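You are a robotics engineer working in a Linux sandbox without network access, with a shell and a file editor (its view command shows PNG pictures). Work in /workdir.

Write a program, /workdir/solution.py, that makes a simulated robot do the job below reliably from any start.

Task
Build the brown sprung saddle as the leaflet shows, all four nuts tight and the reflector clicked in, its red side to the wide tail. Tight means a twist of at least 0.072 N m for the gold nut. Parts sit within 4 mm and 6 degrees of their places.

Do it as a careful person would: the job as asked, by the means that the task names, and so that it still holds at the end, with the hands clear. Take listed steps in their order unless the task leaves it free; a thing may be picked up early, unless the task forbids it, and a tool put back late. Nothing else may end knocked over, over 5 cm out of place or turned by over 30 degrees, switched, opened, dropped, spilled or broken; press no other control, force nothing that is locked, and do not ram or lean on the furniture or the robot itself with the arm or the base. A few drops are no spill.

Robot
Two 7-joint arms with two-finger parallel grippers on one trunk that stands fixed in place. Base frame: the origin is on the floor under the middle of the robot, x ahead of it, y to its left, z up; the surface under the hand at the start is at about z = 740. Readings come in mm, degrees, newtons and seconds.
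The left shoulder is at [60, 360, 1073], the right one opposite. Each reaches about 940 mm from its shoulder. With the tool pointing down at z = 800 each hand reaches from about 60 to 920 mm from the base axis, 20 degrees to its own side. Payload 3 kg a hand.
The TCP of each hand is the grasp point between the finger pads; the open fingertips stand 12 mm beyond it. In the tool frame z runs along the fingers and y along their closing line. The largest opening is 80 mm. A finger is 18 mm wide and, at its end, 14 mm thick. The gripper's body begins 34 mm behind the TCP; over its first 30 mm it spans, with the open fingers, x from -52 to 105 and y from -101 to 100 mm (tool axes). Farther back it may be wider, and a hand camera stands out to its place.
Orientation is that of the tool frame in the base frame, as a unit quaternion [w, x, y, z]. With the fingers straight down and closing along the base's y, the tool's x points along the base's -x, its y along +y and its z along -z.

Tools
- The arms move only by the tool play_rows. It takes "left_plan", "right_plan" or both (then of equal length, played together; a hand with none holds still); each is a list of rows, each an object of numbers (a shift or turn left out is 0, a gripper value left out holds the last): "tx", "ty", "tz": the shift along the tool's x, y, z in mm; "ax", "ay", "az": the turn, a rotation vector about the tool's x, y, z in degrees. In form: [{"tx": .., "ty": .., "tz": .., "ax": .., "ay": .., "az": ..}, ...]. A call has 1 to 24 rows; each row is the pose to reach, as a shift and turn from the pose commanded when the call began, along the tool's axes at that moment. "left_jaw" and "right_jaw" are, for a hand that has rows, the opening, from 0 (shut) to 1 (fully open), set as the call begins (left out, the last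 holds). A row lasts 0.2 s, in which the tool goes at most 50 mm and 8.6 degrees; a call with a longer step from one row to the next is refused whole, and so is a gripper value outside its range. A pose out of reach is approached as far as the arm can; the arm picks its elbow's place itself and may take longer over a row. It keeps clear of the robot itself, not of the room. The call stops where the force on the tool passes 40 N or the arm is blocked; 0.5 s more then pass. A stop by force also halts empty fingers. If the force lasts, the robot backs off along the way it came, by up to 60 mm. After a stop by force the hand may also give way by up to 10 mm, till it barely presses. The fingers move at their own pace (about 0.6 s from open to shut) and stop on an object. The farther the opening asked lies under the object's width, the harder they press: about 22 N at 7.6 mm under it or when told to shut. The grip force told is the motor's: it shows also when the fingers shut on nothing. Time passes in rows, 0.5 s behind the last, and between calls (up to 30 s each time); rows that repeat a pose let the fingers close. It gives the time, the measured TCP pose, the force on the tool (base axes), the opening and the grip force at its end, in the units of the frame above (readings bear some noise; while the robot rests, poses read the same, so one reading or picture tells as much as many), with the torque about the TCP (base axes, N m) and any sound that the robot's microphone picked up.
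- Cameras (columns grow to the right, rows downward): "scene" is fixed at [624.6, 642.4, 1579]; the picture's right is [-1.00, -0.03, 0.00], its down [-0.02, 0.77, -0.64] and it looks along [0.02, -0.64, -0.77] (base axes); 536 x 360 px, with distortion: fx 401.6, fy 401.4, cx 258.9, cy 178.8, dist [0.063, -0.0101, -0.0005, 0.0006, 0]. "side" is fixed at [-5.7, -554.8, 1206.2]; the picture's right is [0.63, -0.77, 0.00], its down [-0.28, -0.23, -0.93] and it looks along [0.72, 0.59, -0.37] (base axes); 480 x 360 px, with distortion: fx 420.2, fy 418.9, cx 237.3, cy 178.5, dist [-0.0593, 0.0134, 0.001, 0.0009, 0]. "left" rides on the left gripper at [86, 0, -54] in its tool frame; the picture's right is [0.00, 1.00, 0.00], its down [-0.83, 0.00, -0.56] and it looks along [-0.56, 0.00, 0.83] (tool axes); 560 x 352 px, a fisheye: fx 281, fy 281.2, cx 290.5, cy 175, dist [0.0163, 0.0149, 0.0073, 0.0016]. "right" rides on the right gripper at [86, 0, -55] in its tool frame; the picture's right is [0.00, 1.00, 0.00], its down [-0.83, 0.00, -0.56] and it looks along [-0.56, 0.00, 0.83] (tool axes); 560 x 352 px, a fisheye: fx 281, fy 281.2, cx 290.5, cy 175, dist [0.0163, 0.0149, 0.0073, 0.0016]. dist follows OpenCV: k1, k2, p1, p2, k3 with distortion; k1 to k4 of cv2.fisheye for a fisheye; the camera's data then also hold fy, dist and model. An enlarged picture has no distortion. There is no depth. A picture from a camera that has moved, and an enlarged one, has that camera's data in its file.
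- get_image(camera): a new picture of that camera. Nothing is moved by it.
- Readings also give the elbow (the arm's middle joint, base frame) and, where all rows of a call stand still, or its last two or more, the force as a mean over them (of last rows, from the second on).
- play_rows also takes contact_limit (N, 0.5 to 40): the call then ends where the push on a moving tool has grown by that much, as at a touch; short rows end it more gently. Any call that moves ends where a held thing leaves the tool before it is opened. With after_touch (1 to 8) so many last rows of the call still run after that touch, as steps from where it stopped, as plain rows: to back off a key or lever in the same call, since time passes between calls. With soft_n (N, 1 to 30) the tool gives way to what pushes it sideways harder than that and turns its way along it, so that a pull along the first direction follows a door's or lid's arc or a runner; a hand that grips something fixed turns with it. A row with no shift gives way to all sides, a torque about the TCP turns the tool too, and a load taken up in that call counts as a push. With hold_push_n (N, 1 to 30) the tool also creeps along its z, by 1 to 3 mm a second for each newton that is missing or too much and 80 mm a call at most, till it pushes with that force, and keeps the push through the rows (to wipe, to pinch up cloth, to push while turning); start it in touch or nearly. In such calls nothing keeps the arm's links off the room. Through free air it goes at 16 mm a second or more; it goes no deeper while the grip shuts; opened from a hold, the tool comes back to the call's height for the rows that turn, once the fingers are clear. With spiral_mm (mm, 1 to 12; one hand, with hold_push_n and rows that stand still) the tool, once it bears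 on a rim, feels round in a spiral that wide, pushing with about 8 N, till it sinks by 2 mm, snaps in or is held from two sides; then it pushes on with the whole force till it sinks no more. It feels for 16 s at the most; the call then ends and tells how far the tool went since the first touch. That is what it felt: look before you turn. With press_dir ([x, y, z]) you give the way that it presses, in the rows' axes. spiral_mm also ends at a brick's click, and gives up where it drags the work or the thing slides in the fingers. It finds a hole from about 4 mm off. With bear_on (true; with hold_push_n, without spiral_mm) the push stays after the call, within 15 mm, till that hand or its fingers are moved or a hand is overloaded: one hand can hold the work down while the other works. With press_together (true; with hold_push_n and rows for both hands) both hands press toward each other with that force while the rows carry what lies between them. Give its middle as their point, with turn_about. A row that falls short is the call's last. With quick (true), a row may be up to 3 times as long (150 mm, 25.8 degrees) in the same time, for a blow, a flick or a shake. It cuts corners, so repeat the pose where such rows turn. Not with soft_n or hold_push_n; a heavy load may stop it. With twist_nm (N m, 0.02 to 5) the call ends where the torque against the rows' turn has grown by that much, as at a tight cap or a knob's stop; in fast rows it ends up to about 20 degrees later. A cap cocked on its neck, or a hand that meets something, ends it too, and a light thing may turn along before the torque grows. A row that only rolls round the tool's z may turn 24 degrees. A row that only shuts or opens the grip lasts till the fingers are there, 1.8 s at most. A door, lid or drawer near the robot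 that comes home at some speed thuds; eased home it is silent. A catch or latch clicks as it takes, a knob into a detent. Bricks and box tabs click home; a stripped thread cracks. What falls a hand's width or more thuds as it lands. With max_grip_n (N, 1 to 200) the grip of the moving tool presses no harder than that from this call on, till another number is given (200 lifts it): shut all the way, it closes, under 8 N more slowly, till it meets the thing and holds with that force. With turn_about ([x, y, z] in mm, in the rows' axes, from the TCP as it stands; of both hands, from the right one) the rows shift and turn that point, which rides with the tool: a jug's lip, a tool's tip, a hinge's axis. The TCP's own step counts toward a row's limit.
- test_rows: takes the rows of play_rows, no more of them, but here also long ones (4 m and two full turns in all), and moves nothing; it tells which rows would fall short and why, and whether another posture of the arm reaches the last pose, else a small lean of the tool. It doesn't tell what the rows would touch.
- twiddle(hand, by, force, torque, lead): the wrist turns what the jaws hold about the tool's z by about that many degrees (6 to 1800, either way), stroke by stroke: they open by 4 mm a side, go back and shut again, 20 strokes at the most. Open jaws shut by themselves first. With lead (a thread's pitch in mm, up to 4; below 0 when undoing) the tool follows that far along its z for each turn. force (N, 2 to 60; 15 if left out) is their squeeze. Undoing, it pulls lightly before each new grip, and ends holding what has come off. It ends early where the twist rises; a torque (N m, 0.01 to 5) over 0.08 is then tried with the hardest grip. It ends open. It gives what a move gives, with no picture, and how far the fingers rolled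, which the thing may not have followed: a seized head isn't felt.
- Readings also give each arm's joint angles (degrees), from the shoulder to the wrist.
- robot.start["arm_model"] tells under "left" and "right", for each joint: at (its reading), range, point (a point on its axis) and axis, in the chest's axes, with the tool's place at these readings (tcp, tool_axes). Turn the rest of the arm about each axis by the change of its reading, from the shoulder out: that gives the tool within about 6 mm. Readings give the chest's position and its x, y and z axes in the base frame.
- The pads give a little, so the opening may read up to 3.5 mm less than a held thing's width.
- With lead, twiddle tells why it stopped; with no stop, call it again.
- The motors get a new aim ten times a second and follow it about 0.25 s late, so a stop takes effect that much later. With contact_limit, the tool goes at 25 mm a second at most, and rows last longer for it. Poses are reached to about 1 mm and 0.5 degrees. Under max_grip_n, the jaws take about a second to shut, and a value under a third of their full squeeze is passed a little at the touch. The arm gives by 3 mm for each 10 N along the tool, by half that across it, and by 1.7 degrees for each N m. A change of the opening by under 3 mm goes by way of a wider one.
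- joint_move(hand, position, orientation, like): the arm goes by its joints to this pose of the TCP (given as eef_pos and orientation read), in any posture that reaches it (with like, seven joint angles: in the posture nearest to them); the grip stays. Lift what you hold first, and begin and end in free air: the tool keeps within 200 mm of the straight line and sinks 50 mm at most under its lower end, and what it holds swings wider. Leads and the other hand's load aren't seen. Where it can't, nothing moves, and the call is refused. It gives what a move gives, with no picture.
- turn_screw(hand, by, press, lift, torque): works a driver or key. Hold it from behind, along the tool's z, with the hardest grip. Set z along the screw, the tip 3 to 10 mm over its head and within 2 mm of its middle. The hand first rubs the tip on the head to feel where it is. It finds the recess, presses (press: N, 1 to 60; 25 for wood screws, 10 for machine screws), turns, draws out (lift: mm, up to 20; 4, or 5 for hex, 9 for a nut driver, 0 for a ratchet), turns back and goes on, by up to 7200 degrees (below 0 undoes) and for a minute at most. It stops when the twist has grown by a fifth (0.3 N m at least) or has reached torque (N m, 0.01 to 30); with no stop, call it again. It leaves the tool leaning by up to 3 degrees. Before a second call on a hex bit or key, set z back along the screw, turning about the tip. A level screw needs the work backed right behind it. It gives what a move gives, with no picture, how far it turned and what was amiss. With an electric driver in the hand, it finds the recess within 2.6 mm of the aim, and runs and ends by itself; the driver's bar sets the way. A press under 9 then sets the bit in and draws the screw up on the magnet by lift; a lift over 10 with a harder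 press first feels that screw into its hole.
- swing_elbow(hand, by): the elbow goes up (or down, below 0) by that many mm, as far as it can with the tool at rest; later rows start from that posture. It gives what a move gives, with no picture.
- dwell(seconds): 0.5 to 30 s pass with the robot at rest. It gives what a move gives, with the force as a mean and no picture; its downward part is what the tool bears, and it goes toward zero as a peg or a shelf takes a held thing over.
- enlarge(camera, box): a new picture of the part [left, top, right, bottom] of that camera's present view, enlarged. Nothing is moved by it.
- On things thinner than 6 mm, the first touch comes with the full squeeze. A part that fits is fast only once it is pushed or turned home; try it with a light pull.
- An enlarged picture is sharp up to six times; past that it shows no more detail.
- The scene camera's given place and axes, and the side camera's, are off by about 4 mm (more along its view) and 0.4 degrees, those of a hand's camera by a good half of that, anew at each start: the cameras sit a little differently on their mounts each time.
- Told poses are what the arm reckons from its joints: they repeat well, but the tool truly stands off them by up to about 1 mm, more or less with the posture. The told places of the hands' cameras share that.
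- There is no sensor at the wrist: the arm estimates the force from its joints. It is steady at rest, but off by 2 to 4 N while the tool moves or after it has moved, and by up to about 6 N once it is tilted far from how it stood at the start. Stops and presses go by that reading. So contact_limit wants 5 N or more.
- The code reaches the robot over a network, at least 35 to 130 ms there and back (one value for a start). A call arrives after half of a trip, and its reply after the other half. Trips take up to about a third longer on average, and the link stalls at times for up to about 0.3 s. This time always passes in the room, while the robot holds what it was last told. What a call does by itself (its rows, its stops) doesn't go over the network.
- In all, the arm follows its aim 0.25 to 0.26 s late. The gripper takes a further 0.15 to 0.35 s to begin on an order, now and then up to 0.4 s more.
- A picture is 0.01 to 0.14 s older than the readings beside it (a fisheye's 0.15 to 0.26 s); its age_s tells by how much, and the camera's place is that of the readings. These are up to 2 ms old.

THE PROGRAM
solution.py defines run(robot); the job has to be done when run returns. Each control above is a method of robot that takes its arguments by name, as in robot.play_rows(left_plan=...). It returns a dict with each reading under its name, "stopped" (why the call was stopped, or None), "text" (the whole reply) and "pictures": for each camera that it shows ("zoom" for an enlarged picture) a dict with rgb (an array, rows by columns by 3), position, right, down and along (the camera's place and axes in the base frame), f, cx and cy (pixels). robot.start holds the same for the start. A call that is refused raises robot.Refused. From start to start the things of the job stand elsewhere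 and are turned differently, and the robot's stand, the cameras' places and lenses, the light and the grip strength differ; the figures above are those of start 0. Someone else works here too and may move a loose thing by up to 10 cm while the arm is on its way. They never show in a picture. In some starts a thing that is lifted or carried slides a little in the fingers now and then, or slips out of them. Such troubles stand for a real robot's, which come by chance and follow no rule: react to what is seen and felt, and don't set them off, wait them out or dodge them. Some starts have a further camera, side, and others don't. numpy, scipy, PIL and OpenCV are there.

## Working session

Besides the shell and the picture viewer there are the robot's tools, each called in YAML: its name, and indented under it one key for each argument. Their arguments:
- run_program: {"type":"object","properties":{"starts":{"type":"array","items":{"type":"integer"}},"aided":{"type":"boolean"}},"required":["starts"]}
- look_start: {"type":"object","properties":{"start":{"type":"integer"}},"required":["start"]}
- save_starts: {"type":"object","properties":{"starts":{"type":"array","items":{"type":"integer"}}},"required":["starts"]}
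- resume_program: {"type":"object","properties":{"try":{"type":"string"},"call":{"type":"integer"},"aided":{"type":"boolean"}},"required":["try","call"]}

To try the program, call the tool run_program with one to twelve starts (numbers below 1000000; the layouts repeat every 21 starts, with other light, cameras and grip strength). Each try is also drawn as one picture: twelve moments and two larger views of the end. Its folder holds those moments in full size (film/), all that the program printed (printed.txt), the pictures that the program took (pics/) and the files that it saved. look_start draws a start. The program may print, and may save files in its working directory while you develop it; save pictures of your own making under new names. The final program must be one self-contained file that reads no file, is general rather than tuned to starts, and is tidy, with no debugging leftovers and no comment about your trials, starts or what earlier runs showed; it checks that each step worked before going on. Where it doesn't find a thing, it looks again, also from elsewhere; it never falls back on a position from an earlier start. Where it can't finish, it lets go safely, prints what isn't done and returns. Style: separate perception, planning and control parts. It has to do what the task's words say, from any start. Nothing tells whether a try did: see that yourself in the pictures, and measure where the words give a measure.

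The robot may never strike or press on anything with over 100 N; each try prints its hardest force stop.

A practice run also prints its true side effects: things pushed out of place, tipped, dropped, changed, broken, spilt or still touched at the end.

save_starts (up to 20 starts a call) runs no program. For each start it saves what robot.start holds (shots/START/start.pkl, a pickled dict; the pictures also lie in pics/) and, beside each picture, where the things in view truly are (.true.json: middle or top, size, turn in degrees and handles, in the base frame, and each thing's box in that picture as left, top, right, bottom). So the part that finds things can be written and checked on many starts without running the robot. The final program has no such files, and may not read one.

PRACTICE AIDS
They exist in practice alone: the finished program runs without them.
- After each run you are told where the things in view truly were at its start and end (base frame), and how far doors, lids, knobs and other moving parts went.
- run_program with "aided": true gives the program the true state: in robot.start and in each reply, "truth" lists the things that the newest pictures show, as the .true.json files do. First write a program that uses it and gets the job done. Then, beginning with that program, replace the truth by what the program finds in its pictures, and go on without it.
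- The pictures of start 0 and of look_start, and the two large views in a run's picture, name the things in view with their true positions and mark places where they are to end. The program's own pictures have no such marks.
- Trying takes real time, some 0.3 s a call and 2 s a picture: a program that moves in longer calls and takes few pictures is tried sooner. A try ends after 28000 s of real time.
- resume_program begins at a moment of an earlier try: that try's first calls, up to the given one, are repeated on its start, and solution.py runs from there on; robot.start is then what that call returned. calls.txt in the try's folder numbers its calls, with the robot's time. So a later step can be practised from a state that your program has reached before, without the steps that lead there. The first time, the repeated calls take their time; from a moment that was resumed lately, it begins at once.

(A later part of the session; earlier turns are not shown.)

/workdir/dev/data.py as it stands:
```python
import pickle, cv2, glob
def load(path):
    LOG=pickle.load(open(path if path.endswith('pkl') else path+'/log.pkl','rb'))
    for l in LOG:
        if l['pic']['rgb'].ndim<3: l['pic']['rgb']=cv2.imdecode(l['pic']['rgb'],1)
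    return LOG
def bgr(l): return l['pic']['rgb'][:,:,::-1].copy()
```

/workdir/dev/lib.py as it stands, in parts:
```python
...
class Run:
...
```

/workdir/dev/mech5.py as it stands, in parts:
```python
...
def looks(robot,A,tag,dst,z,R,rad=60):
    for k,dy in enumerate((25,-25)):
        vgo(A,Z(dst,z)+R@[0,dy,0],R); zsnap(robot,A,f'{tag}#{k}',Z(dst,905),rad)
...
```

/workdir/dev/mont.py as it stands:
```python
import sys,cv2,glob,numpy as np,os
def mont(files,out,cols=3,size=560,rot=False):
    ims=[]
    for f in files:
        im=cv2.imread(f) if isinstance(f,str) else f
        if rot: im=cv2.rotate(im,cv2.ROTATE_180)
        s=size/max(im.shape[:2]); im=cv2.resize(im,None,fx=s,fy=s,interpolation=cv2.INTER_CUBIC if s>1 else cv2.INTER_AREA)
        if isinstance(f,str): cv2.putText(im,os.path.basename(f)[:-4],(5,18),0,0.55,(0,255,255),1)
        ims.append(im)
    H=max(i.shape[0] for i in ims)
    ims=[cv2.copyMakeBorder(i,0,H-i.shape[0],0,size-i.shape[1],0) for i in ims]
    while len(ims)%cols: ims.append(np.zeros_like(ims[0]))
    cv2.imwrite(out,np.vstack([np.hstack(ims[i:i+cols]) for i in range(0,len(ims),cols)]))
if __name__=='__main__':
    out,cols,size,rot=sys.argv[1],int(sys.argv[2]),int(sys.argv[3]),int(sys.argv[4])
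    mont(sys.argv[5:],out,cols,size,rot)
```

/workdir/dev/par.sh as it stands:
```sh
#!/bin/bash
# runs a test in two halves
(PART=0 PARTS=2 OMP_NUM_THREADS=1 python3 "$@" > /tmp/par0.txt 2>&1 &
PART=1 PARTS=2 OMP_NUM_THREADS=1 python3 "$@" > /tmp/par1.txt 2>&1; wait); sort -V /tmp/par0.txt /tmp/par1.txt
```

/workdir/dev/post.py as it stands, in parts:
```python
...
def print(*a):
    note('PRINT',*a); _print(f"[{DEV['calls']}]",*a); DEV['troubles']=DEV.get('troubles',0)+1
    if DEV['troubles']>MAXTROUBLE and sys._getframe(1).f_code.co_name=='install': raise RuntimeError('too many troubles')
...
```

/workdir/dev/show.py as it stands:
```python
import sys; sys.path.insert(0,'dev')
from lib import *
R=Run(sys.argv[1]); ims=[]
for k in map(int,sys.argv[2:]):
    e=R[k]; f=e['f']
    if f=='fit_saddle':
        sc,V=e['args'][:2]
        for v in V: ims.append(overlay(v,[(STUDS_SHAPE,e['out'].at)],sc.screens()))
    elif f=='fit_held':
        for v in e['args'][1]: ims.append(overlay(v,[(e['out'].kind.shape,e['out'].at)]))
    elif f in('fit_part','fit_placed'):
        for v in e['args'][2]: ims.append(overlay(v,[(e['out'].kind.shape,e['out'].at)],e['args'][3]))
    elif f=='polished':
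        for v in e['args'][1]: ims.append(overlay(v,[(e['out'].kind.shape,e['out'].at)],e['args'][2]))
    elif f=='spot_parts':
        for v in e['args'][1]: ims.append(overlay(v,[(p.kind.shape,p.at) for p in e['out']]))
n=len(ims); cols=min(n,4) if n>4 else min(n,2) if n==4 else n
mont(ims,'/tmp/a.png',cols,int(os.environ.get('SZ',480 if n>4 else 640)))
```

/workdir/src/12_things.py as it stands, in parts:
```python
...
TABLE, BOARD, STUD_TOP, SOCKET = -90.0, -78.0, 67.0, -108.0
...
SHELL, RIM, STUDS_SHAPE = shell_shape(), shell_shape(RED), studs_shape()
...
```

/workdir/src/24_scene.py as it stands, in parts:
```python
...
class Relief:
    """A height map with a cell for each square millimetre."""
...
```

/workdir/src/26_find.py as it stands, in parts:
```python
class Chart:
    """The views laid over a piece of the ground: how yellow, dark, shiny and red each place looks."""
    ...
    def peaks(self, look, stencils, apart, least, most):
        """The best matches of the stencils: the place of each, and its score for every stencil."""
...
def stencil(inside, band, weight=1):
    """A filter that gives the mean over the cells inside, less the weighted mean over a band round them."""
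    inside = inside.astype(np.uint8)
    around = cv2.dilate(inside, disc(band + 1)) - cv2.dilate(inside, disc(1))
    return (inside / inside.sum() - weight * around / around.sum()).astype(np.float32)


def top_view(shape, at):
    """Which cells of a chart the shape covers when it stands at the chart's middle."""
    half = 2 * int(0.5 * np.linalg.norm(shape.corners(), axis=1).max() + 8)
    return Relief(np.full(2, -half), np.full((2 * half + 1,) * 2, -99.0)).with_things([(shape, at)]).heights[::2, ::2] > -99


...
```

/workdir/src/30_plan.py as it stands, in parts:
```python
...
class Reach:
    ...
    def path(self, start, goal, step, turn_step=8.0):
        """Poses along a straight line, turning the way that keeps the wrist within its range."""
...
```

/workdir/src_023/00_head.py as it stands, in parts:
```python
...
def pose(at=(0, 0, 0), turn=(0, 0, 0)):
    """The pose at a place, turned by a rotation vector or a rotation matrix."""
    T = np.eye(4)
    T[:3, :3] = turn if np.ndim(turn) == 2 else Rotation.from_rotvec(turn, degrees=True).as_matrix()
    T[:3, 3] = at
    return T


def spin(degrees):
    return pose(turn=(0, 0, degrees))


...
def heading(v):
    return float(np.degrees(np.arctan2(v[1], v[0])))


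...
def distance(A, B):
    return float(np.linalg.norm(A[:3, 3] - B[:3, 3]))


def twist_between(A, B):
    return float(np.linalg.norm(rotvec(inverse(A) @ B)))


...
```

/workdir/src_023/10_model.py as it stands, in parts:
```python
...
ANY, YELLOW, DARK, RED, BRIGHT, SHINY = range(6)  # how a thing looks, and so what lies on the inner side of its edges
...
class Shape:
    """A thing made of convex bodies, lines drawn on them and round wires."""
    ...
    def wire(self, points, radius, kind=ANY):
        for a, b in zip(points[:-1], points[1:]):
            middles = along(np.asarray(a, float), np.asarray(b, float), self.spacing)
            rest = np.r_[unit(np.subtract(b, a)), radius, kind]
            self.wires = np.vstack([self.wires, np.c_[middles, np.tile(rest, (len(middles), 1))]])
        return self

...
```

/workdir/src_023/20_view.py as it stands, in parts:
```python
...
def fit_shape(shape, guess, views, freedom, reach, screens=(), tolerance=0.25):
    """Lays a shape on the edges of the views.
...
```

View /workdir/runs/028_start42/film.png

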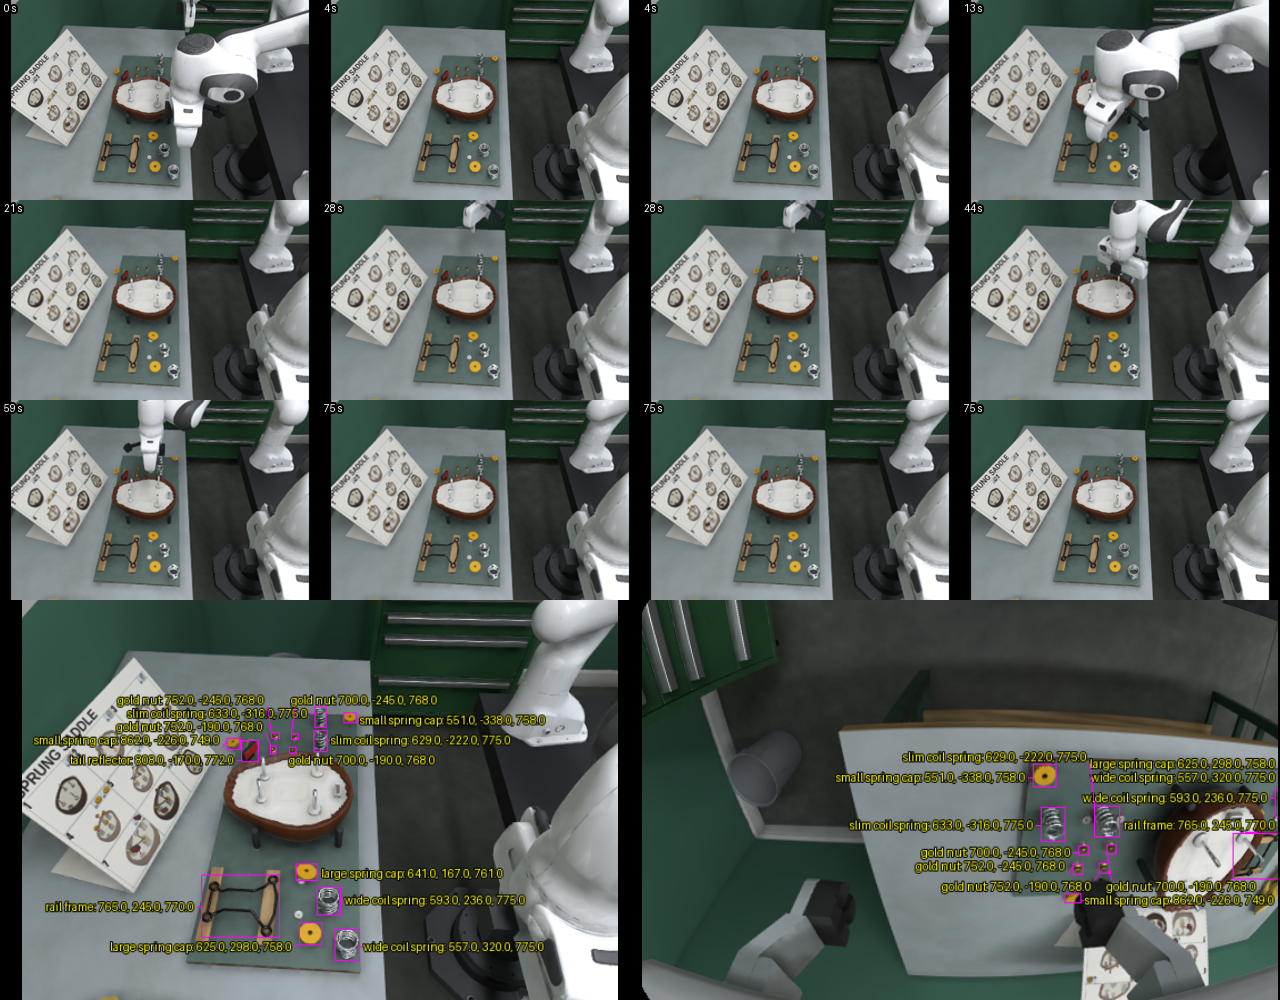

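```bash
cd /workdir && cat > /tmp/t5.py <<'EOF'
import sys,time; sys.path.insert(0,'dev')
from lib import *
def dbg(views,table=740.):
    ground = Relief(np.array([200, -500]), np.full((900, 1000), table - TABLE - 6))
    chart = Chart(views, ground, np.array([650, 0]), np.array([400, 450]), ())
    turns = [spin(turn) for turn in range(0, 360, 15)]
    rim = Shape(6).wire(RIM.wires[:, :3], 10)
    for place, scores in chart.peaks(RED, [stencil(top_view(rim, turn), 5) for turn in turns], 60, 0.0, 3):
        print('peak',place,scores.max(),scores.argmax()*15)
        for flip in (spin(0), spin(180)):
            guess = pose([*place[:2], table - TABLE]) @ turns[scores.argmax()] @ flip
            f=fit_shape(RIM, guess, views, [10, 10, 4, 0.3, 0.3, 8], 30, tolerance=2); print('   ',f.at[:3,3],heading(f.at[:3,0]),f.support)
    f=fit_shape(RIM, pose((690,0,830)), views, [10, 10, 4, 0.3, 0.3, 8], 30, tolerance=2); print(' true',f.at[:3,3],heading(f.at[:3,0]),f.support)
    return chart
R=Run('028_start42')
ims=[]
for k in (0,1):
    V=R[k]['args'][0]; print(len(V)); c=dbg(V)
    ims.append(cv2.cvtColor((c.looks[RED]*255).astype(np.uint8),cv2.COLOR_GRAY2BGR))
    if k==0: ims+=[v.rgb[:,:,::-1] for v in V]
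    else: ims.append(V[-1].rgb[:,:,::-1])
H=360
ims=[cv2.resize(i,(int(i.shape[1]*H/i.shape[0]),H)) for i in ims]
rows=[np.hstack(ims[:3]),np.hstack(ims[3:])]; W=max(r.shape[1] for r in rows)
cv2.imwrite('/tmp/a.png',np.vstack([np.pad(r,((0,0),(0,W-r.shape[1]),(0,0))) for r in rows]))
EOF
python3 /tmp/t5.py
```

```text
6
peak [689.  17. 824.] 0.27850452 0
    [690.46   7.19 825.92] 4.061601456098339 0.19876502823276132
    [688.66   7.54 829.06] 164.0628598957725 0.15048497027829127
peak [723. -33. 824.] 0.17293172 270
    [720.85 -36.1  828.41] -87.27175737470742 0.11341873224150956
    [707.94 -32.72 828.3 ] 90.01639157102287 0.07621195826578299
peak [629.   5. 824.] 0.11108351 210
    [645.33  -7.6  827.71] -145.3940372978495 0.1318294481990838
    [641.43   5.81 827.84] 28.59724675137098 0.0951363289136953
 true [690.5    6.85 825.8 ] 4.122376407672872 0.19539409755594814
2
peak [677.  -7. 824.] 0.3335083 330
    [679.38 -12.29 829.  ] -29.69486359393609 0.23597251696473195
    [687.78   5.47 829.33] 153.29538216465366 0.1761923138454416
peak [619. -23. 824.] 0.11182386 75
    [625.45 -25.82 828.82] 72.54515396426405 0.09190680748779526
    [644.26 -24.97 830.35] -105.52805713783611 0.15998468005562647
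peak [659.  51. 824.] 0.09170931 225
    [659.02  45.79 828.08] -128.90115422794844 0.08730058078530634
    [674.25  22.69 827.13] 45.17752622421235 0.18393196633852674
 true [684.31   4.21 828.94] -0.6310106697834302 0.27145968488096617
```

View /tmp/a.png

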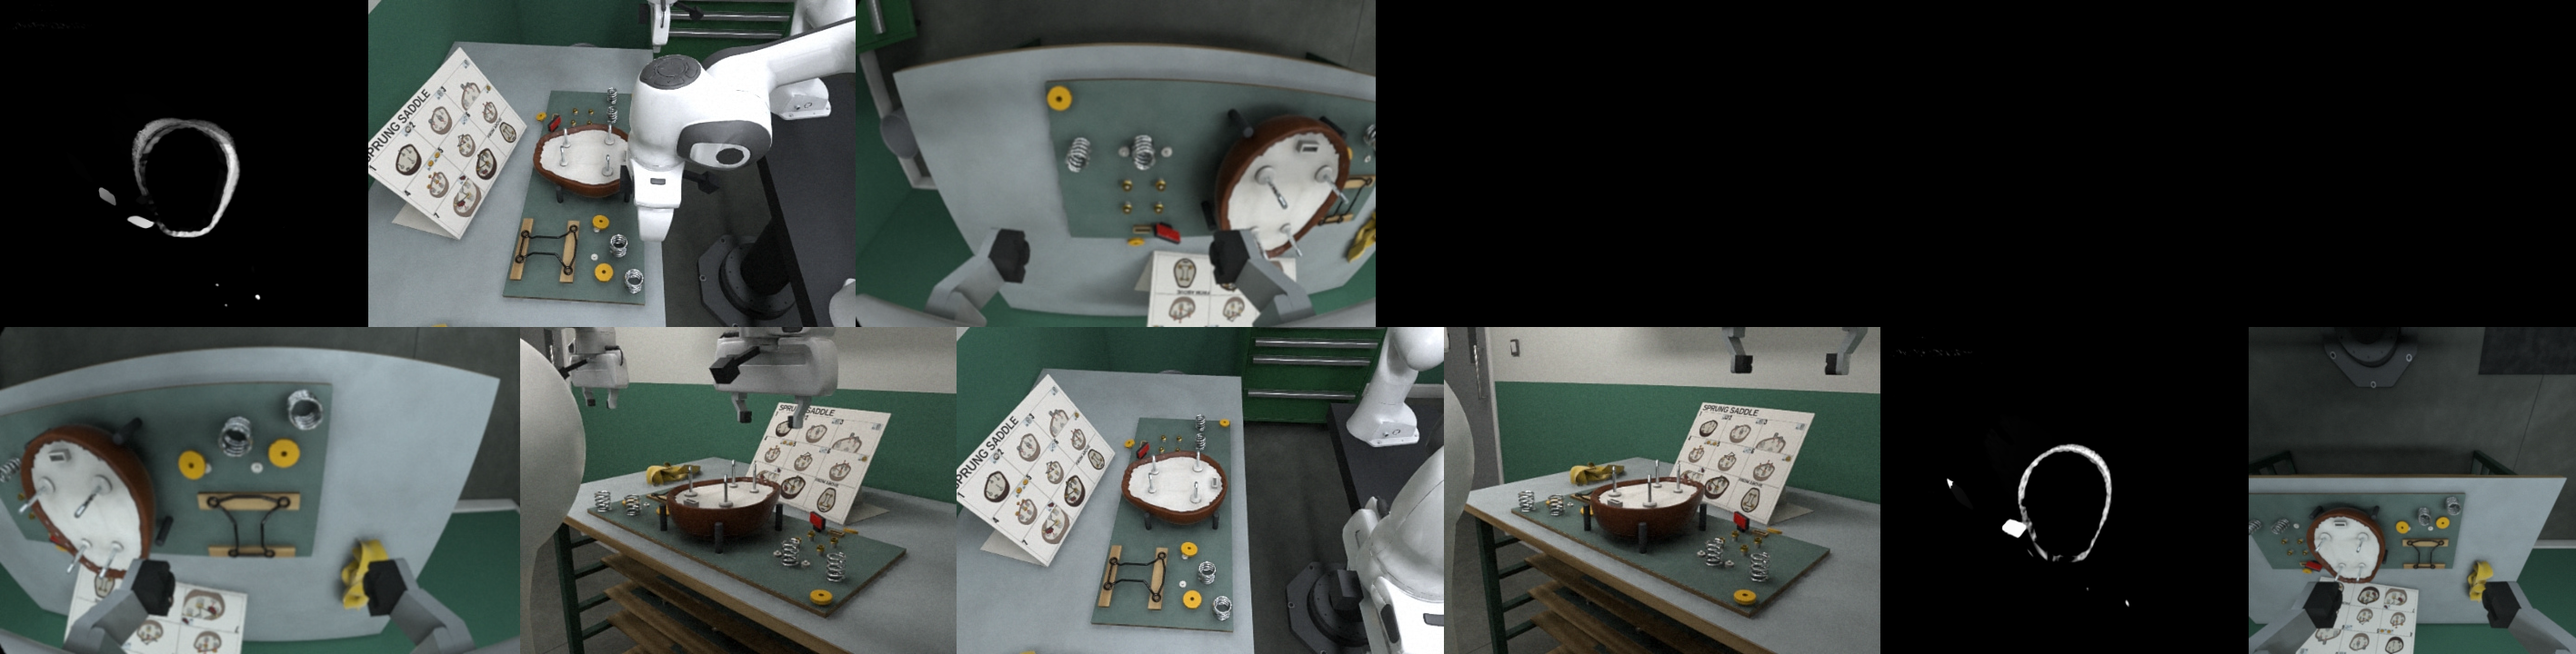

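```bash
cd /workdir && cat > dev/rimtest.py <<'EOF'
import sys,time; sys.path.insert(0,'dev')
from lib import *
part=int(os.environ.get('PART',0)); parts=int(os.environ.get('PARTS',1))
def allfits(views,table=740.):
    ground = Relief(np.array([200, -500]), np.full((900, 1000), table - TABLE - 6))
    chart = Chart(views, ground, np.array([650, 0]), np.array([400, 450]), ())
    turns = [spin(turn) for turn in range(0, 360, 15)]
    rim = Shape(6).wire(RIM.wires[:, :3], 10); fits=[]
    P=chart.peaks(RED, [stencil(top_view(rim, turn), 5) for turn in turns], 60, 0.05, 2)
    for place, scores in P:
        for turn in turns[::2]:
            fits.append(fit_shape(RIM, pose([*place[:2], table - TABLE]) @ turn, views, [10, 10, 4, 0.3, 0.3, 8], 30, tolerance=2))
    return fits,P
for n,d in enumerate(sorted(glob.glob('runs/02[1238]_*'))):
    if n%parts!=part or not os.path.exists(d+'/log.pkl'): continue
    R=Run(d[5:])
    tr=[R[k]['out'].at for k,l in enumerate(R.log[:16]) if l['f']=='fit_saddle' and R[k]['out'].support>.3]
    true=tr[0] if tr else pose((690,0,830))
    for k,l in enumerate(R.log[:3]):
        if l['f']!='find_saddle': continue
        e=R[k]; t0=time.time(); F,P=allfits(e['args'][0]); F.sort(key=lambda f:-f.support)
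        ok=lambda f: distance(f.at,true)<16 and twist_between(f.at,true)<9
        b=F[0]; w=max((f.support for f in F if twist_between(f.at,b.at)>12 or distance(f.at,b.at)>20),default=0)
        o=e['out']
        print(d[5:],k,'OK ' if ok(b) else 'BAD',f"sup {b.support:.2f} other {w:.2f} err {(b.at-true)[:3,3].round()} {heading(b.at[:3,0]):.0f} peak {P[0][1].max():.2f}",'old',None if o is None else f'{(o-true)[:2,3].round()} {heading(o[:3,0]):.0f}',f'{time.time()-t0:.0f}s',flush=True)
EOF
time dev/par.sh dev/rimtest.py
```

```text
021_start1 0 OK  sup 0.25 other 0.21 err [-2. -1. -5.] 1 peak 0.57 old [-2. -1.] 1 3s
021_start2 0 OK  sup 0.23 other 0.22 err [ 4. -5. -7.] 1 peak 0.29 old [ 3. -7.] -3 3s
021_start4 0 OK  sup 0.27 other 0.19 err [ 2.  4. -1.] -3 peak 0.35 old [2. 4.] -3 3s
021_start6 0 OK  sup 0.25 other 0.19 err [ 2. -3. -3.] 7 peak 0.45 old [ 2. -3.] 6 3s
021_start7 0 OK  sup 0.25 other 0.21 err [ 0.  2. -6.] 1 peak 0.49 old [0. 2.] 1 3s
021_start8 0 OK  sup 0.24 other 0.20 err [ 1. -4. -3.] 2 peak 0.57 old [ 1. -4.] 2 3s
021_start9 0 OK  sup 0.26 other 0.21 err [-2. -5. -3.] 3 peak 0.27 old [-3. -5.] 3 3s
021_start10 0 OK  sup 0.25 other 0.19 err [-0.  0. -8.] -2 peak 0.35 old [1. 1.] -1 3s
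021_start11 0 OK  sup 0.27 other 0.23 err [ -5. -10.  -3.] -5 peak 0.27 old [ -5. -10.] -4 3s
021_start15 0 OK  sup 0.26 other 0.21 err [-2. -6.  0.] 2 peak 0.43 old [-2. -5.] 2 3s
021_start17 0 OK  sup 0.21 other 0.19 err [  4. -10.  -5.] -1 peak 0.30 old [ 5. -9.] -0 3s
021_start19 0 OK  sup 0.25 other 0.19 err [-1. -0. -3.] 1 peak 0.27 old [-2. -3.] -5 3s
022_start1 0 OK  sup 0.25 other 0.20 err [-2. -1. -5.] 1 peak 0.57 old [-2. -1.] 1 3s
022_start11 0 OK  sup 0.27 other 0.23 err [ -5. -10.  -2.] -5 peak 0.27 old [ -5. -10.] -5 3s
023_start4 0 OK  sup 0.27 other 0.20 err [ 2.  4. -1.] -3 peak 0.35 old [2. 4.] -3 3s
023_start12 0 OK  sup 0.25 other 0.24 err [  2.   0. -10.] -5 peak 0.36 old [-0. -4.] 1 3s
023_start13 0 OK  sup 0.26 other 0.18 err [ 2.  0. -8.] -2 peak 0.26 old [1. 0.] -2 3s
023_start14 0 OK  sup 0.28 other 0.22 err [ 1.  2. -7.] -2 peak 0.39 old [0. 3.] -2 3s
023_start16 0 OK  sup 0.23 other 0.18 err [-0. -2. -9.] 3 peak 0.41 old [-0. -2.] 3 3s
023_start17 0 OK  sup 0.21 other 0.18 err [ 4. -9. -5.] -1 peak 0.30 old [ 4. -9.] -1 3s
023_start18 0 OK  sup 0.22 other 0.19 err [-5. -6. -5.] -5 peak 0.39 old None 3s
023_start18 1 OK  sup 0.30 other 0.26 err [-2.  4.  1.] -2 peak 0.69 old [-2.  4.] -2 2s
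023_start21 0 OK  sup 0.20 other 0.13 err [-0. -0. -4.] -0 peak 0.35 old [ 0. -0.] -0 3s
023_start24 0 OK  sup 0.20 other 0.17 err [-1. -7. -1.] 8 peak 0.31 old None 3s
023_start24 1 OK  sup 0.25 other 0.22 err [-3.  2. -4.] 1 peak 0.50 old [-4.  2.] 1 2s
023_start26 0 OK  sup 0.23 other 0.19 err [ -2.  -1. -10.] 0 peak 0.36 old [-0.  0.] 7 3s
023_start31 0 OK  sup 0.21 other 0.17 err [-2. -1. -5.] 1 peak 0.51 old [-3. -1.] 1 3s
023_start40 0 OK  sup 0.23 other 0.21 err [ 6. -3. -4.] 3 peak 0.28 old [ 6. -3.] 3 3s
028_start20 0 OK  sup 0.23 other 0.18 err [ 2.  9. -4.] -1 peak 0.41 old [2. 9.] -1 3s
028_start42 0 OK  sup 0.20 other 0.18 err [ 0.  7. -4.] 4 peak 0.28 old None 3s
028_start42 1 OK  sup 0.27 other 0.25 err [-7.  4. -1.] -0 peak 0.33 old [-11. -12.] -30 1s
028_start43 0 OK  sup 0.20 other 0.20 err [-6.  3.  1.] -2 peak 0.23 old None 3s
028_start43 1 OK  sup 0.28 other 0.25 err [-8. 11.  4.] -5 peak 0.49 old [-8. 11.] -5 2s
028_start44 0 OK  sup 0.24 other 0.20 err [-2. -0. -3.] -3 peak 0.38 old [-2. -0.] -3 3s
028_start45 0 OK  sup 0.25 other 0.23 err [-2. -3. -3.] 5 peak 0.36 old [-2. -3.] 5 3s
028_start49 0 OK  sup 0.22 other 0.19 err [ -3. -11.  -5.] 1 peak 0.24 old None 3s
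028_start49 1 OK  sup 0.23 other 0.21 err [-3.  2. -6.] 1 peak 0.40 old [-6. -1.] -12 1s
028_start50 0 OK  sup 0.26 other 0.24 err [-5. -5. -1.] 4 peak 0.32 old [-5. -5.] 4 3s
028_start51 0 OK  sup 0.25 other 0.20 err [-4.  5. -2.] -1 peak 0.38 old [-4.  5.] -1 3s
028_start52 0 OK  sup 0.21 other 0.18 err [-1.  3. -4.] 0 peak 0.41 old [-1.  3.] 1 3s
028_start53 0 OK  sup 0.26 other 0.21 err [-3.  2. -2.] 3 peak 0.49 old [-3.  1.] 3 3s
028_start57 0 OK  sup 0.24 other 0.17 err [-2. -2.  0.] 2 peak 0.41 old [-2. -2.] 2 3s
028_start59 0 OK  sup 0.25 other 0.18 err [ 2. -8. -5.] 2 peak 0.39 old [ 2. -8.] 2 3s
real	1m11.604s
user	2m16.071s
sys	0m0.973s
```

```bash
cd /workdir && python3 dev/show.py 028_start57 24 25 26 27 && awk '/========= reflector/{f=1} f' runs/028_start20/dev.txt | grep -E "^\[|^        refl" | grep -v "reply\|likeliest" | cut -c1-170 | head -130
```

```text
[752 1416s] ========= reflector [-108.    0.   20.]
[757 1453s] #194 fit_part/refit 0s reflector [747.7  20.6 796.8] tilt 0 sup 0.06 moved [ 1.  -4.5  0.7]
[757 1453s] #195 spot_parts/inspect 2s 
[761 1476s] #200 fit_part/refit 0s reflector [875.6 337.6 763.4] tilt 21 sup 0.02 moved [ 2.5  3.6 -0.9]
[761 1476s] #201 spot_parts/inspect 4s 
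        reflector [841.9 232.3 747.9] tilt 95 sup 0.32
[765 1493s] #206 fit_part/refit 0s reflector [843.8 358.5 750.1] tilt 17 sup 0.05 moved [-2.9 -0.2 -2.6]
[765 1493s] #207 spot_parts/inspect 4s 
[769 1507s] #211 fit_part/refit 0s reflector [842.2 233.  746.4] tilt 93 sup 0.13 moved [ 0.3  0.7 -1.4]
[769 1507s] #212 spot_parts/inspect 3s 
[774 1522s] #215 fit_part/refit 0s reflector [ 876.7 -367.2  758.4] tilt 95 sup 0.16 moved [ 0.1 -1.3  1.2]
[774 1522s] #216 spot_parts/inspect 5s 
[777 1536s]    UNWOUND [  8.  -39.5 -19.5 146.8 -12.7  71.5  -3.1] off [ 0.2  0.2 -0.2]
[781 1542s] #218 fit_part/refit 0s reflector [967.5 335.3 750.2] tilt 99 sup 0.07 moved [-1.8 -0.6 -4.2]
[781 1542s] #219 spot_parts/inspect 4s 
[798 1573s] #220 spot_parts/_chart 30s 
        reflector [833.  343.2 760. ] tilt 5 sup 0.33
        reflector [ 750.9 -187.6  756. ] tilt 96 sup 0.26
[803 1616s]    UNWOUND [  7.9 -39.6 -19.4 146.9 -12.9  71.4  -3. ] off [-0. -0.  0.]
[805 1619s] #223 fit_part/refit 0s reflector [832.7 341.4 760.9] tilt 5 sup 0.01 moved [-0.3 -1.8  0.9]
[805 1619s] #224 spot_parts/inspect 4s 
[810 1633s] #226 fit_part/refit 0s reflector [ 751.1 -187.9  753.9] tilt 95 sup 0.10 moved [ 0.1 -0.3 -2. ]
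[810 1633s] #227 spot_parts/inspect 3s 
[823 1654s] #228 spot_parts/_chart 27s 
[840 1707s] #229 spot_parts/_chart 34s 
        reflector [ 760.3 -122.5  851.3] tilt 8 sup 0.28
[844 1741s] #231 fit_part/refit 0s reflector [ 755.2 -124.3  848.7] tilt 7 sup 0.13 moved [-5.  -1.7 -2.6]
[844 1741s] #232 spot_parts/inspect 1s 
[844 1741s] PRINT reflector: none is to be found where a hand can take it
[852 1757s]    UNWOUND [-15.3 -37.4   0.4 147.4   0.4  69.9 -15.3] off [0.5 0.2 0.7]
[863 1775s] #233 spot_parts/_chart 27s 
        reflector [ 880.7 -363.1  757.2] tilt 7 sup 0.26
        reflector [837.8 342.6 758.7] tilt 3 sup 0.25
        reflector [ 815.1 -316.5  769.7] tilt 14 sup 0.27
[867 1811s] #237 fit_part/refit 0s reflector [837.8 340.9 759.9] tilt 3 sup 0.01 moved [-0.  -1.7  1.2]
[867 1811s] #238 spot_parts/inspect 3s 
        reflector [821.4 253.6 749.3] tilt 93 sup 0.25
[872 1827s] #242 fit_part/refit 0s reflector [ 813.1 -318.3  770.2] tilt 14 sup 0.07 moved [-2.  -1.8  0.5]
[872 1827s] #243 spot_parts/inspect 6s 
[876 1842s] #246 fit_part/refit 0s reflector [ 879.2 -365.   758.6] tilt 9 sup 0.14 moved [-1.5 -1.9  1.3]
[876 1842s] #247 spot_parts/inspect 3s 
[881 1854s] #249 fit_part/refit 0s reflector [821.8 251.5 748. ] tilt 91 sup 0.19 moved [ 0.4 -2.1 -1.3]
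[881 1854s] #250 spot_parts/inspect 1s 
[894 1872s] #251 spot_parts/_chart 25s 
        reflector [ 565.7 -149.8  766.4] tilt 3 sup 0.30
        reflector [877.2 349.  760.8] tilt 6 sup 0.28
[899 1910s] #254 fit_part/refit 0s reflector [878.2 349.1 761.5] tilt 6 sup 0.01 moved [1.  0.1 0.8]
[899 1910s] #255 spot_parts/inspect 5s 
[903 1923s] #257 fit_part/refit 0s reflector [ 565.4 -150.6  763.6] tilt 3 sup 0.06 moved [-0.3 -0.8 -2.8]
[903 1923s] #258 spot_parts/inspect 3s 
[920 1952s] #259 spot_parts/_chart 28s 
        reflector [ 424.4 -576.6  751.6] tilt 75 sup 0.28
[924 1987s] #261 fit_part/refit 0s reflector [ 427.2 -576.3  751.7] tilt 76 sup 0.10 moved [2.9 0.3 0.1]
[924 1987s] #262 spot_parts/inspect 1s 
[924 1987s] PRINT reflector: none is to be found where a hand can take it
[941 2015s] #263 spot_parts/_chart 34s 
        reflector [ 883.4 -370.7  751.9] tilt 69 sup 0.29
        reflector [ 813.6 -318.   770.1] tilt 25 sup 0.29
[946 2055s] #266 fit_part/refit 0s reflector [ 812.6 -318.6  768.5] tilt 22 sup 0.06 moved [-1.  -0.6 -1.6]
[946 2055s] #267 spot_parts/inspect 9s 
[950 2072s] #269 fit_part/refit 0s reflector [ 883.5 -371.5  752.7] tilt 70 sup 0.15 moved [ 0.  -0.9  0.8]
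[950 2072s] #270 spot_parts/inspect 5s 
[963 2095s] #271 spot_parts/_chart 31s 
        reflector [962.5 344.1 751.6] tilt 80 sup 0.25
        reflector [874.9 336.2 759.6] tilt 15 sup 0.35
        reflector [921.7 335.2 757. ] tilt 14 sup 0.27
        reflector [ 565.7 -149.4  767.8] tilt 5 sup 0.27
[967 2131s] #276 fit_part/refit 0s reflector [875.  337.  759.2] tilt 15 sup 0.01 moved [ 0.   0.7 -0.4]
[967 2131s] #277 spot_parts/inspect 2s 
[972 2152s] #281 fit_part/refit 0s reflector [ 566.3 -150.7  765.7] tilt 3 sup 0.09 moved [ 0.6 -1.4 -2.1]
[972 2152s] #282 spot_parts/inspect 2s 
[975 2176s]    UNWOUND [  7.8 -39.3 -19.1 146.7 -12.9  71.7  -3. ] off [ 0.2 -0.1  0.1]
[979 2181s] #285 fit_part/refit 0s reflector [920.9 339.7 756. ] tilt 18 sup 0.02 moved [-0.8  4.5 -1. ]
[979 2181s] #286 spot_parts/inspect 2s 
[983 2188s] #288 fit_part/refit 0s reflector [962.9 340.  750.4] tilt 81 sup 0.12 moved [ 0.4 -4.1 -1.2]
[983 2188s] #289 spot_parts/inspect 3s 
[1000 2216s] #290 spot_parts/_chart 31s 
        reflector [ 431.2 -578.5  750.5] tilt 74 sup 0.27
        reflector [835.6 346.  752.8] tilt 19 sup 0.29
[1005 2254s] #293 fit_part/refit 0s reflector [836.4 346.4 752.9] tilt 17 sup 0.06 moved [0.7 0.4 0. ]
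[1005 2254s] #294 spot_parts/inspect 4s 
[1010 2272s] #296 fit_part/refit 0s reflector [ 428.4 -576.3  748.4] tilt 74 sup 0.12 moved [-2.8  2.2 -2.1]
[1010 2272s] #297 spot_parts/inspect 5s 
[1010 2272s] PRINT reflector: none is to be found where a hand can take it
[1027 2304s] #298 spot_parts/_chart 31s 
        reflector [ 876.5 -364.4  760.5] tilt 11 sup 0.29
        reflector [855.6 344.2 751.3] tilt 7 sup 0.26
        reflector [816.5 342.1 769.5] tilt 7 sup 0.27
        reflector [ 554.  -165.8  791.3] tilt 13 sup 0.26
[1031 2339s] #303 fit_part/refit 0s reflector [817.1 341.9 770.5] tilt 7 sup 0.01 moved [ 0.6 -0.2  0.9]
[1031 2339s] #304 spot_parts/inspect 7s 
[1035 2362s] #308 fit_part/refit 0s reflector [855.1 343.4 751.4] tilt 7 sup 0.01 moved [-0.6 -0.7  0.1]
[1035 2362s] #309 spot_parts/inspect 3s 
[1040 2381s] #312 fit_part/refit 0s reflector [ 877.3 -367.   761.2] tilt 8 sup 0.16 moved [ 0.8 -2.7  0.7]
[1040 2381s] #313 spot_parts/inspect 4s 
[1044 2395s] #315 fit_part/refit 0s reflector [ 553.2 -164.6  789.1] tilt 10 sup 0.06 moved [-0.9  1.2 -2.2]
[1044 2395s] #316 spot_parts/inspect 3s 
[1057 2414s] #317 spot_parts/_chart 35s 
        reflector [951.4 337.9 760.9] tilt 6 sup 0.26
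[1061 2450s] #319 fit_part/refit 0s reflector [951.6 334.9 762.4] tilt 4 sup 0.01 moved [ 0.2 -3.   1.5]
[1061 2450s] #320 spot_parts/inspect 0s 
[1078 2475s] #321 spot_parts/_chart 32s 
        reflector [ 457.3 -594.5  743.1] tilt 83 sup 0.42
        reflector [ 814.  -319.7  768.1] tilt 6 sup 0.26
[1082 2511s] #324 fit_part/refit 0s reflector [ 458.  -596.4  742.5] tilt 83 sup 0.12 moved [ 0.8 -2.  -0.5]
[1082 2511s] #325 spot_parts/inspect 4s 
[1086 2521s] #327 fit_part/refit 0s reflector [ 813.9 -320.6  768.1] tilt 7 sup 0.07 moved [-0.1 -1.  -0. ]
[1086 2521s] #328 spot_parts/inspect 9s 
        reflector [ 878.1 -362.6  762.6] tilt 6 sup 0.31
[1090 2537s] #330 fit_part/refit 0s reflector [ 878.4 -361.9  763.1] tilt 5 sup 0.24 moved [0.3 0.7 0.5]
[1090 2537s] #331 spot_parts/inspect 4s 
[1090 2537s] PRINT reflector: none is to be found where a hand can take it
[1107 2568s] #332 spot_parts/_chart 29s 
        reflector [ 874.8 -363.2  762.8] tilt 17 sup 0.30
        reflector [ 815.3 -312.3  769. ] tilt 10 sup 0.26
        reflector [ 563.8 -166.2  771.9] tilt 12 sup 0.27
[1112 2607s] #336 fit_part/refit 0s reflector [ 813.6 -312.7  767.6] tilt 18 sup 0.06 moved [-1.7 -0.4 -1.4]
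[1112 2607s] #337 spot_parts/inspect 8s 
        reflector [ 879.7 -381.   756.4] tilt 13 sup 0.29
[1116 2626s] #340 fit_part/refit 0s reflector [ 879.  -380.7  754.3] tilt 11 sup 0.15 moved [-0.7  0.3 -2.1]
[1116 2626s] #341 spot_parts/inspect 4s 
[1120 2641s] #343 fit_part/refit 0s reflector [ 562.8 -164.5  771. ] tilt 14 sup 0.04 moved [-0.9  1.6 -0.9]
[1120 2641s] #344 spot_parts/inspect 3s 
[1133 2664s]    UNWOUND [  7.6 -39.7 -19.1 147.  -12.7  71.4  -3.2] off [-0.1  0.1  0.3]
[1135 2667s] #345 spot_parts/_chart 40s 
        reflector [969.5 346.3 754.1] tilt 15 sup 0.29
        reflector [874.8 338.1 759.3] tilt 16 sup 0.37
        reflector [911.5 332.1 760.5] tilt 17 sup 0.27
[1139 2704s] #349 fit_part/refit 0s reflector [876.6 339.6 759. ] tilt 16 sup 0.01 moved [ 1.7  1.5 -0.3]
[1139 2704s] #350 spot_parts/inspect 2s 
```

View /tmp/a.png

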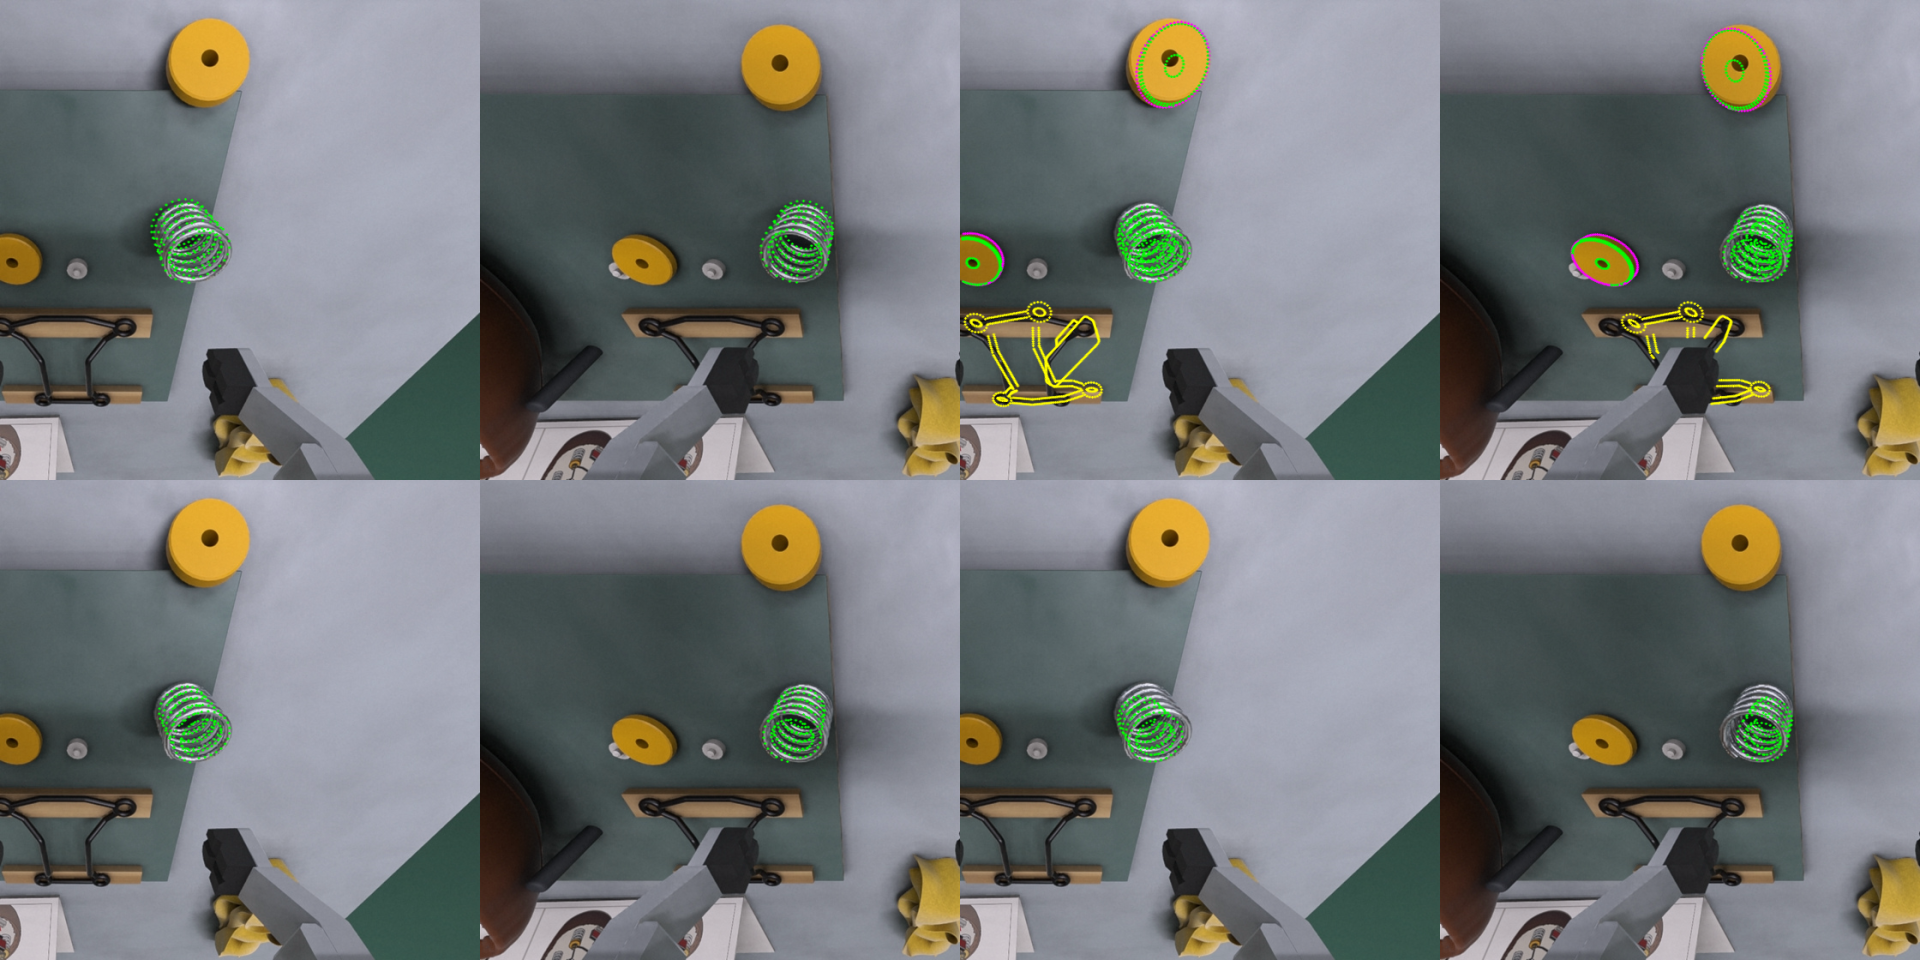

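```bash
cd /workdir && awk '/========= reflector/{f=1} f' runs/028_start20/dev.txt | grep -E "^\[|^        refl" | grep -v "reply\|likeliest" | cut -c1-170 | tail -32; python3 dev/show.py 028_start20 215 216 328 312; cat dev/refltest.py | head -40; cat dev/reflsets.py | head -30
```

```text
        reflector [ 868.8 -367.   765.1] tilt 28 sup 0.25
[1178 2861s] #371 polished/inspect 1s reflector [ 872.9 -364.2  763. ] tilt 37 sup 0.59 moved [ 4.1  2.8 -2.1]
[1178 2861s] #372 plan_pick/choose 6s [ 872.9 -364.2  763. ] cost 14.7 right lean 15 turn 180 str 690 griplean 52 skew 0 spare True
[1181 2878s] #373 fit_part/pick_up 0s reflector [ 872.5 -363.5  763. ] tilt 37 sup 0.64 moved [-0.3  0.7  0. ]
[1183 2882s]    ease True short [ 0.6 -0.3  0.5] F [-1.0, -1.0, 0.8] w 24.0
[1184 2883s]    jaws 10.5 grip 38.4 F [-1.3, -1.1, 0.6] off [ 0.6 -0.3  0.6]
[1188 2893s]    ease False short [ 8.8  1.5 27.2] F [-0.9, -1.3, 6.4] w 9.8
[1189 2894s]    ease False short [ 9.   1.9 26.2] F [-1.1, -2.1, 2.2] w 9.8
[1195 2903s] #375 fit_part/refit 0s reflector [ 599.8 -398.7  793.6] tilt 2 sup 0.23 moved [-2.3 -2.5 -0.5]
[1195 2903s] #376 spot_parts/inspect 4s 
        reflector [ 590.5 -380.   757.7] tilt 91 sup 0.58
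[1199 2915s] #378 fit_part/refit 0s reflector [ 590.6 -380.4  757.8] tilt 90 sup 0.58 moved [ 0.1 -0.4  0.1]
[1199 2915s] #379 spot_parts/inspect 7s 
        reflector [ 590.6 -380.4  757.8] tilt 90 sup 0.58
[1199 2915s] #380 polished/inspect 2s reflector [ 590.6 -380.4  757.8] tilt 90 sup 0.58 moved [0. 0. 0.]
[1199 2915s] #381 plan_pick/choose 6s [ 590.6 -380.4  757.8] cost 10.3 right lean 49 turn 119 str 416 griplean 40 skew 0 spare True
[1201 2933s] #382 fit_part/pick_up 0s reflector [ 590.7 -380.4  757.6] tilt 91 sup 0.60 moved [ 0.   0.  -0.2]
[1203 2936s]    ease True short [ 0.6 -0.6  0.3] F [-1.3, 0.2, 1.0] w 68.0
[1204 2938s]    jaws 55.2 grip 38.0 F [-1.1, 0.8, 1.3] off [ 0.6 -0.6  0.2]
[1207 2945s]    ease True short [0.2 0.1 4.4] F [-2.8, -2.2, 10.1] w 55.4
[1213 2954s] #384 fit_part/refit 0s reflector [ 788.9 -396.6  772. ] tilt 1 sup 0.63 moved [-0.3  0.3 -0.2]
[1213 2954s] #385 spot_parts/inspect 10s 
        reflector [ 788.9 -396.6  772. ] tilt 1 sup 0.63
[1213 2954s] #386 polished/inspect 2s reflector [ 788.9 -396.6  772.1] tilt 1 sup 0.63 moved [-0.  -0.   0.1]
[1213 2954s] #387 plan_pick/choose 0s [ 788.9 -396.6  772.1] cost 0.8 right lean 1 turn 90 str 647 griplean 0 skew 0 spare False
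[1215 2968s] #388 fit_part/pick_up 0s reflector [ 788.7 -396.9  771.9] tilt 0 sup 0.72 moved [-0.2 -0.4 -0.2]
[1217 2971s]    ease True short [ 0.3 -0.   0.3] F [-1.3, -1.6, 1.3] w 68.0
[1218 2973s]    jaws 55.5 grip 37.8 F [-1.6, -1.6, 0.5] off [ 0.2 -0.1  0.1]
[1223 2982s] #389 fit_held/line_up 2s moved [-0.8  0.   0.4] axis [-0.2  2.4  0. ] reflector [559.5 -69.2 874.7] tilt 2 sup 0.80
[1223 2982s] #390 fit_saddle/line_up 2s moved [-0.3 -1.4  0.1] 0.2 sup 0.66 n 224
[1225 2989s]    ease False short [ 0.  -0.7  8.7] F [-1.9, -1.5, 3.2] w 55.5
[1228 2998s] PRINT The saddle is built.
import sys,time; sys.path.insert(0,'dev')
import lib
if len(sys.argv)>1 and sys.argv[1].endswith('.py'): exec(open(sys.argv[1]).read(),vars(lib))
from lib import *
part=int(os.environ.get('PART',0)); parts=int(os.environ.get('PARTS',1))
for name,by,a,pics,t,out in pickle.load(open('dev/reflsets.pkl','rb'))[part::parts]:
    sc,V,c,half=thaw(a,pics); out=thaw(out)
    if name.startswith('020_start2'):
        s=raised(sc.saddle,6.5); sc=Scene(s,sc.leaflet)
    sc.missing=lambda kind:1*(kind is REFLECTOR)
    dec=[p for p in out if p.kind is RAIL and p.support>.5]
    t0=time.process_time(); F=spot_parts(sc,V,c,half,decoys=dec)
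    inside=(np.abs(t['centre']-c)[:2]<np.array(half)-20).all()
    print(name,by,'IN ' if inside else 'out','|',' '.join(f"[{'T' if d<20 else 'f'} {p.support:.2f}"+(f" d{d:.0f} tilt{angle(p.at[:3,2],UP):.0f} yaw{wrapped(heading(p.at[:3,0])-t['yaw']-90):.0f}]" if d<20 else ']') for p in F for d in [np.linalg.norm(p.at[:3,3]-t['centre'])]),f'{time.process_time()-t0:.1f}s',flush=True)
"""collects recorded spot_parts calls that show the reflector (or false ones) into dev/reflsets.pkl"""
import sys; sys.path.insert(0,'dev')
from lib import *
SETS={'015_start5':(5,64,65,75,89,95),'015_start3':(5,71),'016_start0':(5,134,209),'016_start3':(5,48,94,254),'016_start5':(5,48,199),'016_start7':(5,192,200),
 '017_start10':(5,36,132,143,146,237),'017_start8':(5,169,170,185,212,229),'020_start2':(5,26,94,131,196,230,238),'020_start8':(5,14)}
out=[]
for run,ks in SETS.items():
    R=Run(run)
    for k in ks:
        m=R.log[k]
        if m['f']!='spot_parts': print('skip',run,k); continue
        TT=[(abs(j-k),t) for j,n in enumerate(R.log) for t in n['truth'] or [] if t['name']=='tail reflector']
        t=min(TT,key=lambda x:x[0])[1]
        a=list(m['args'][:4])
        out.append((f'{run}#{k}',m['by'],a,{v['pic']:R.pics[v['pic']] for v in a[1]},t,m['out']))
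    del R
pickle.dump(out,open('dev/reflsets.pkl','wb'))
```

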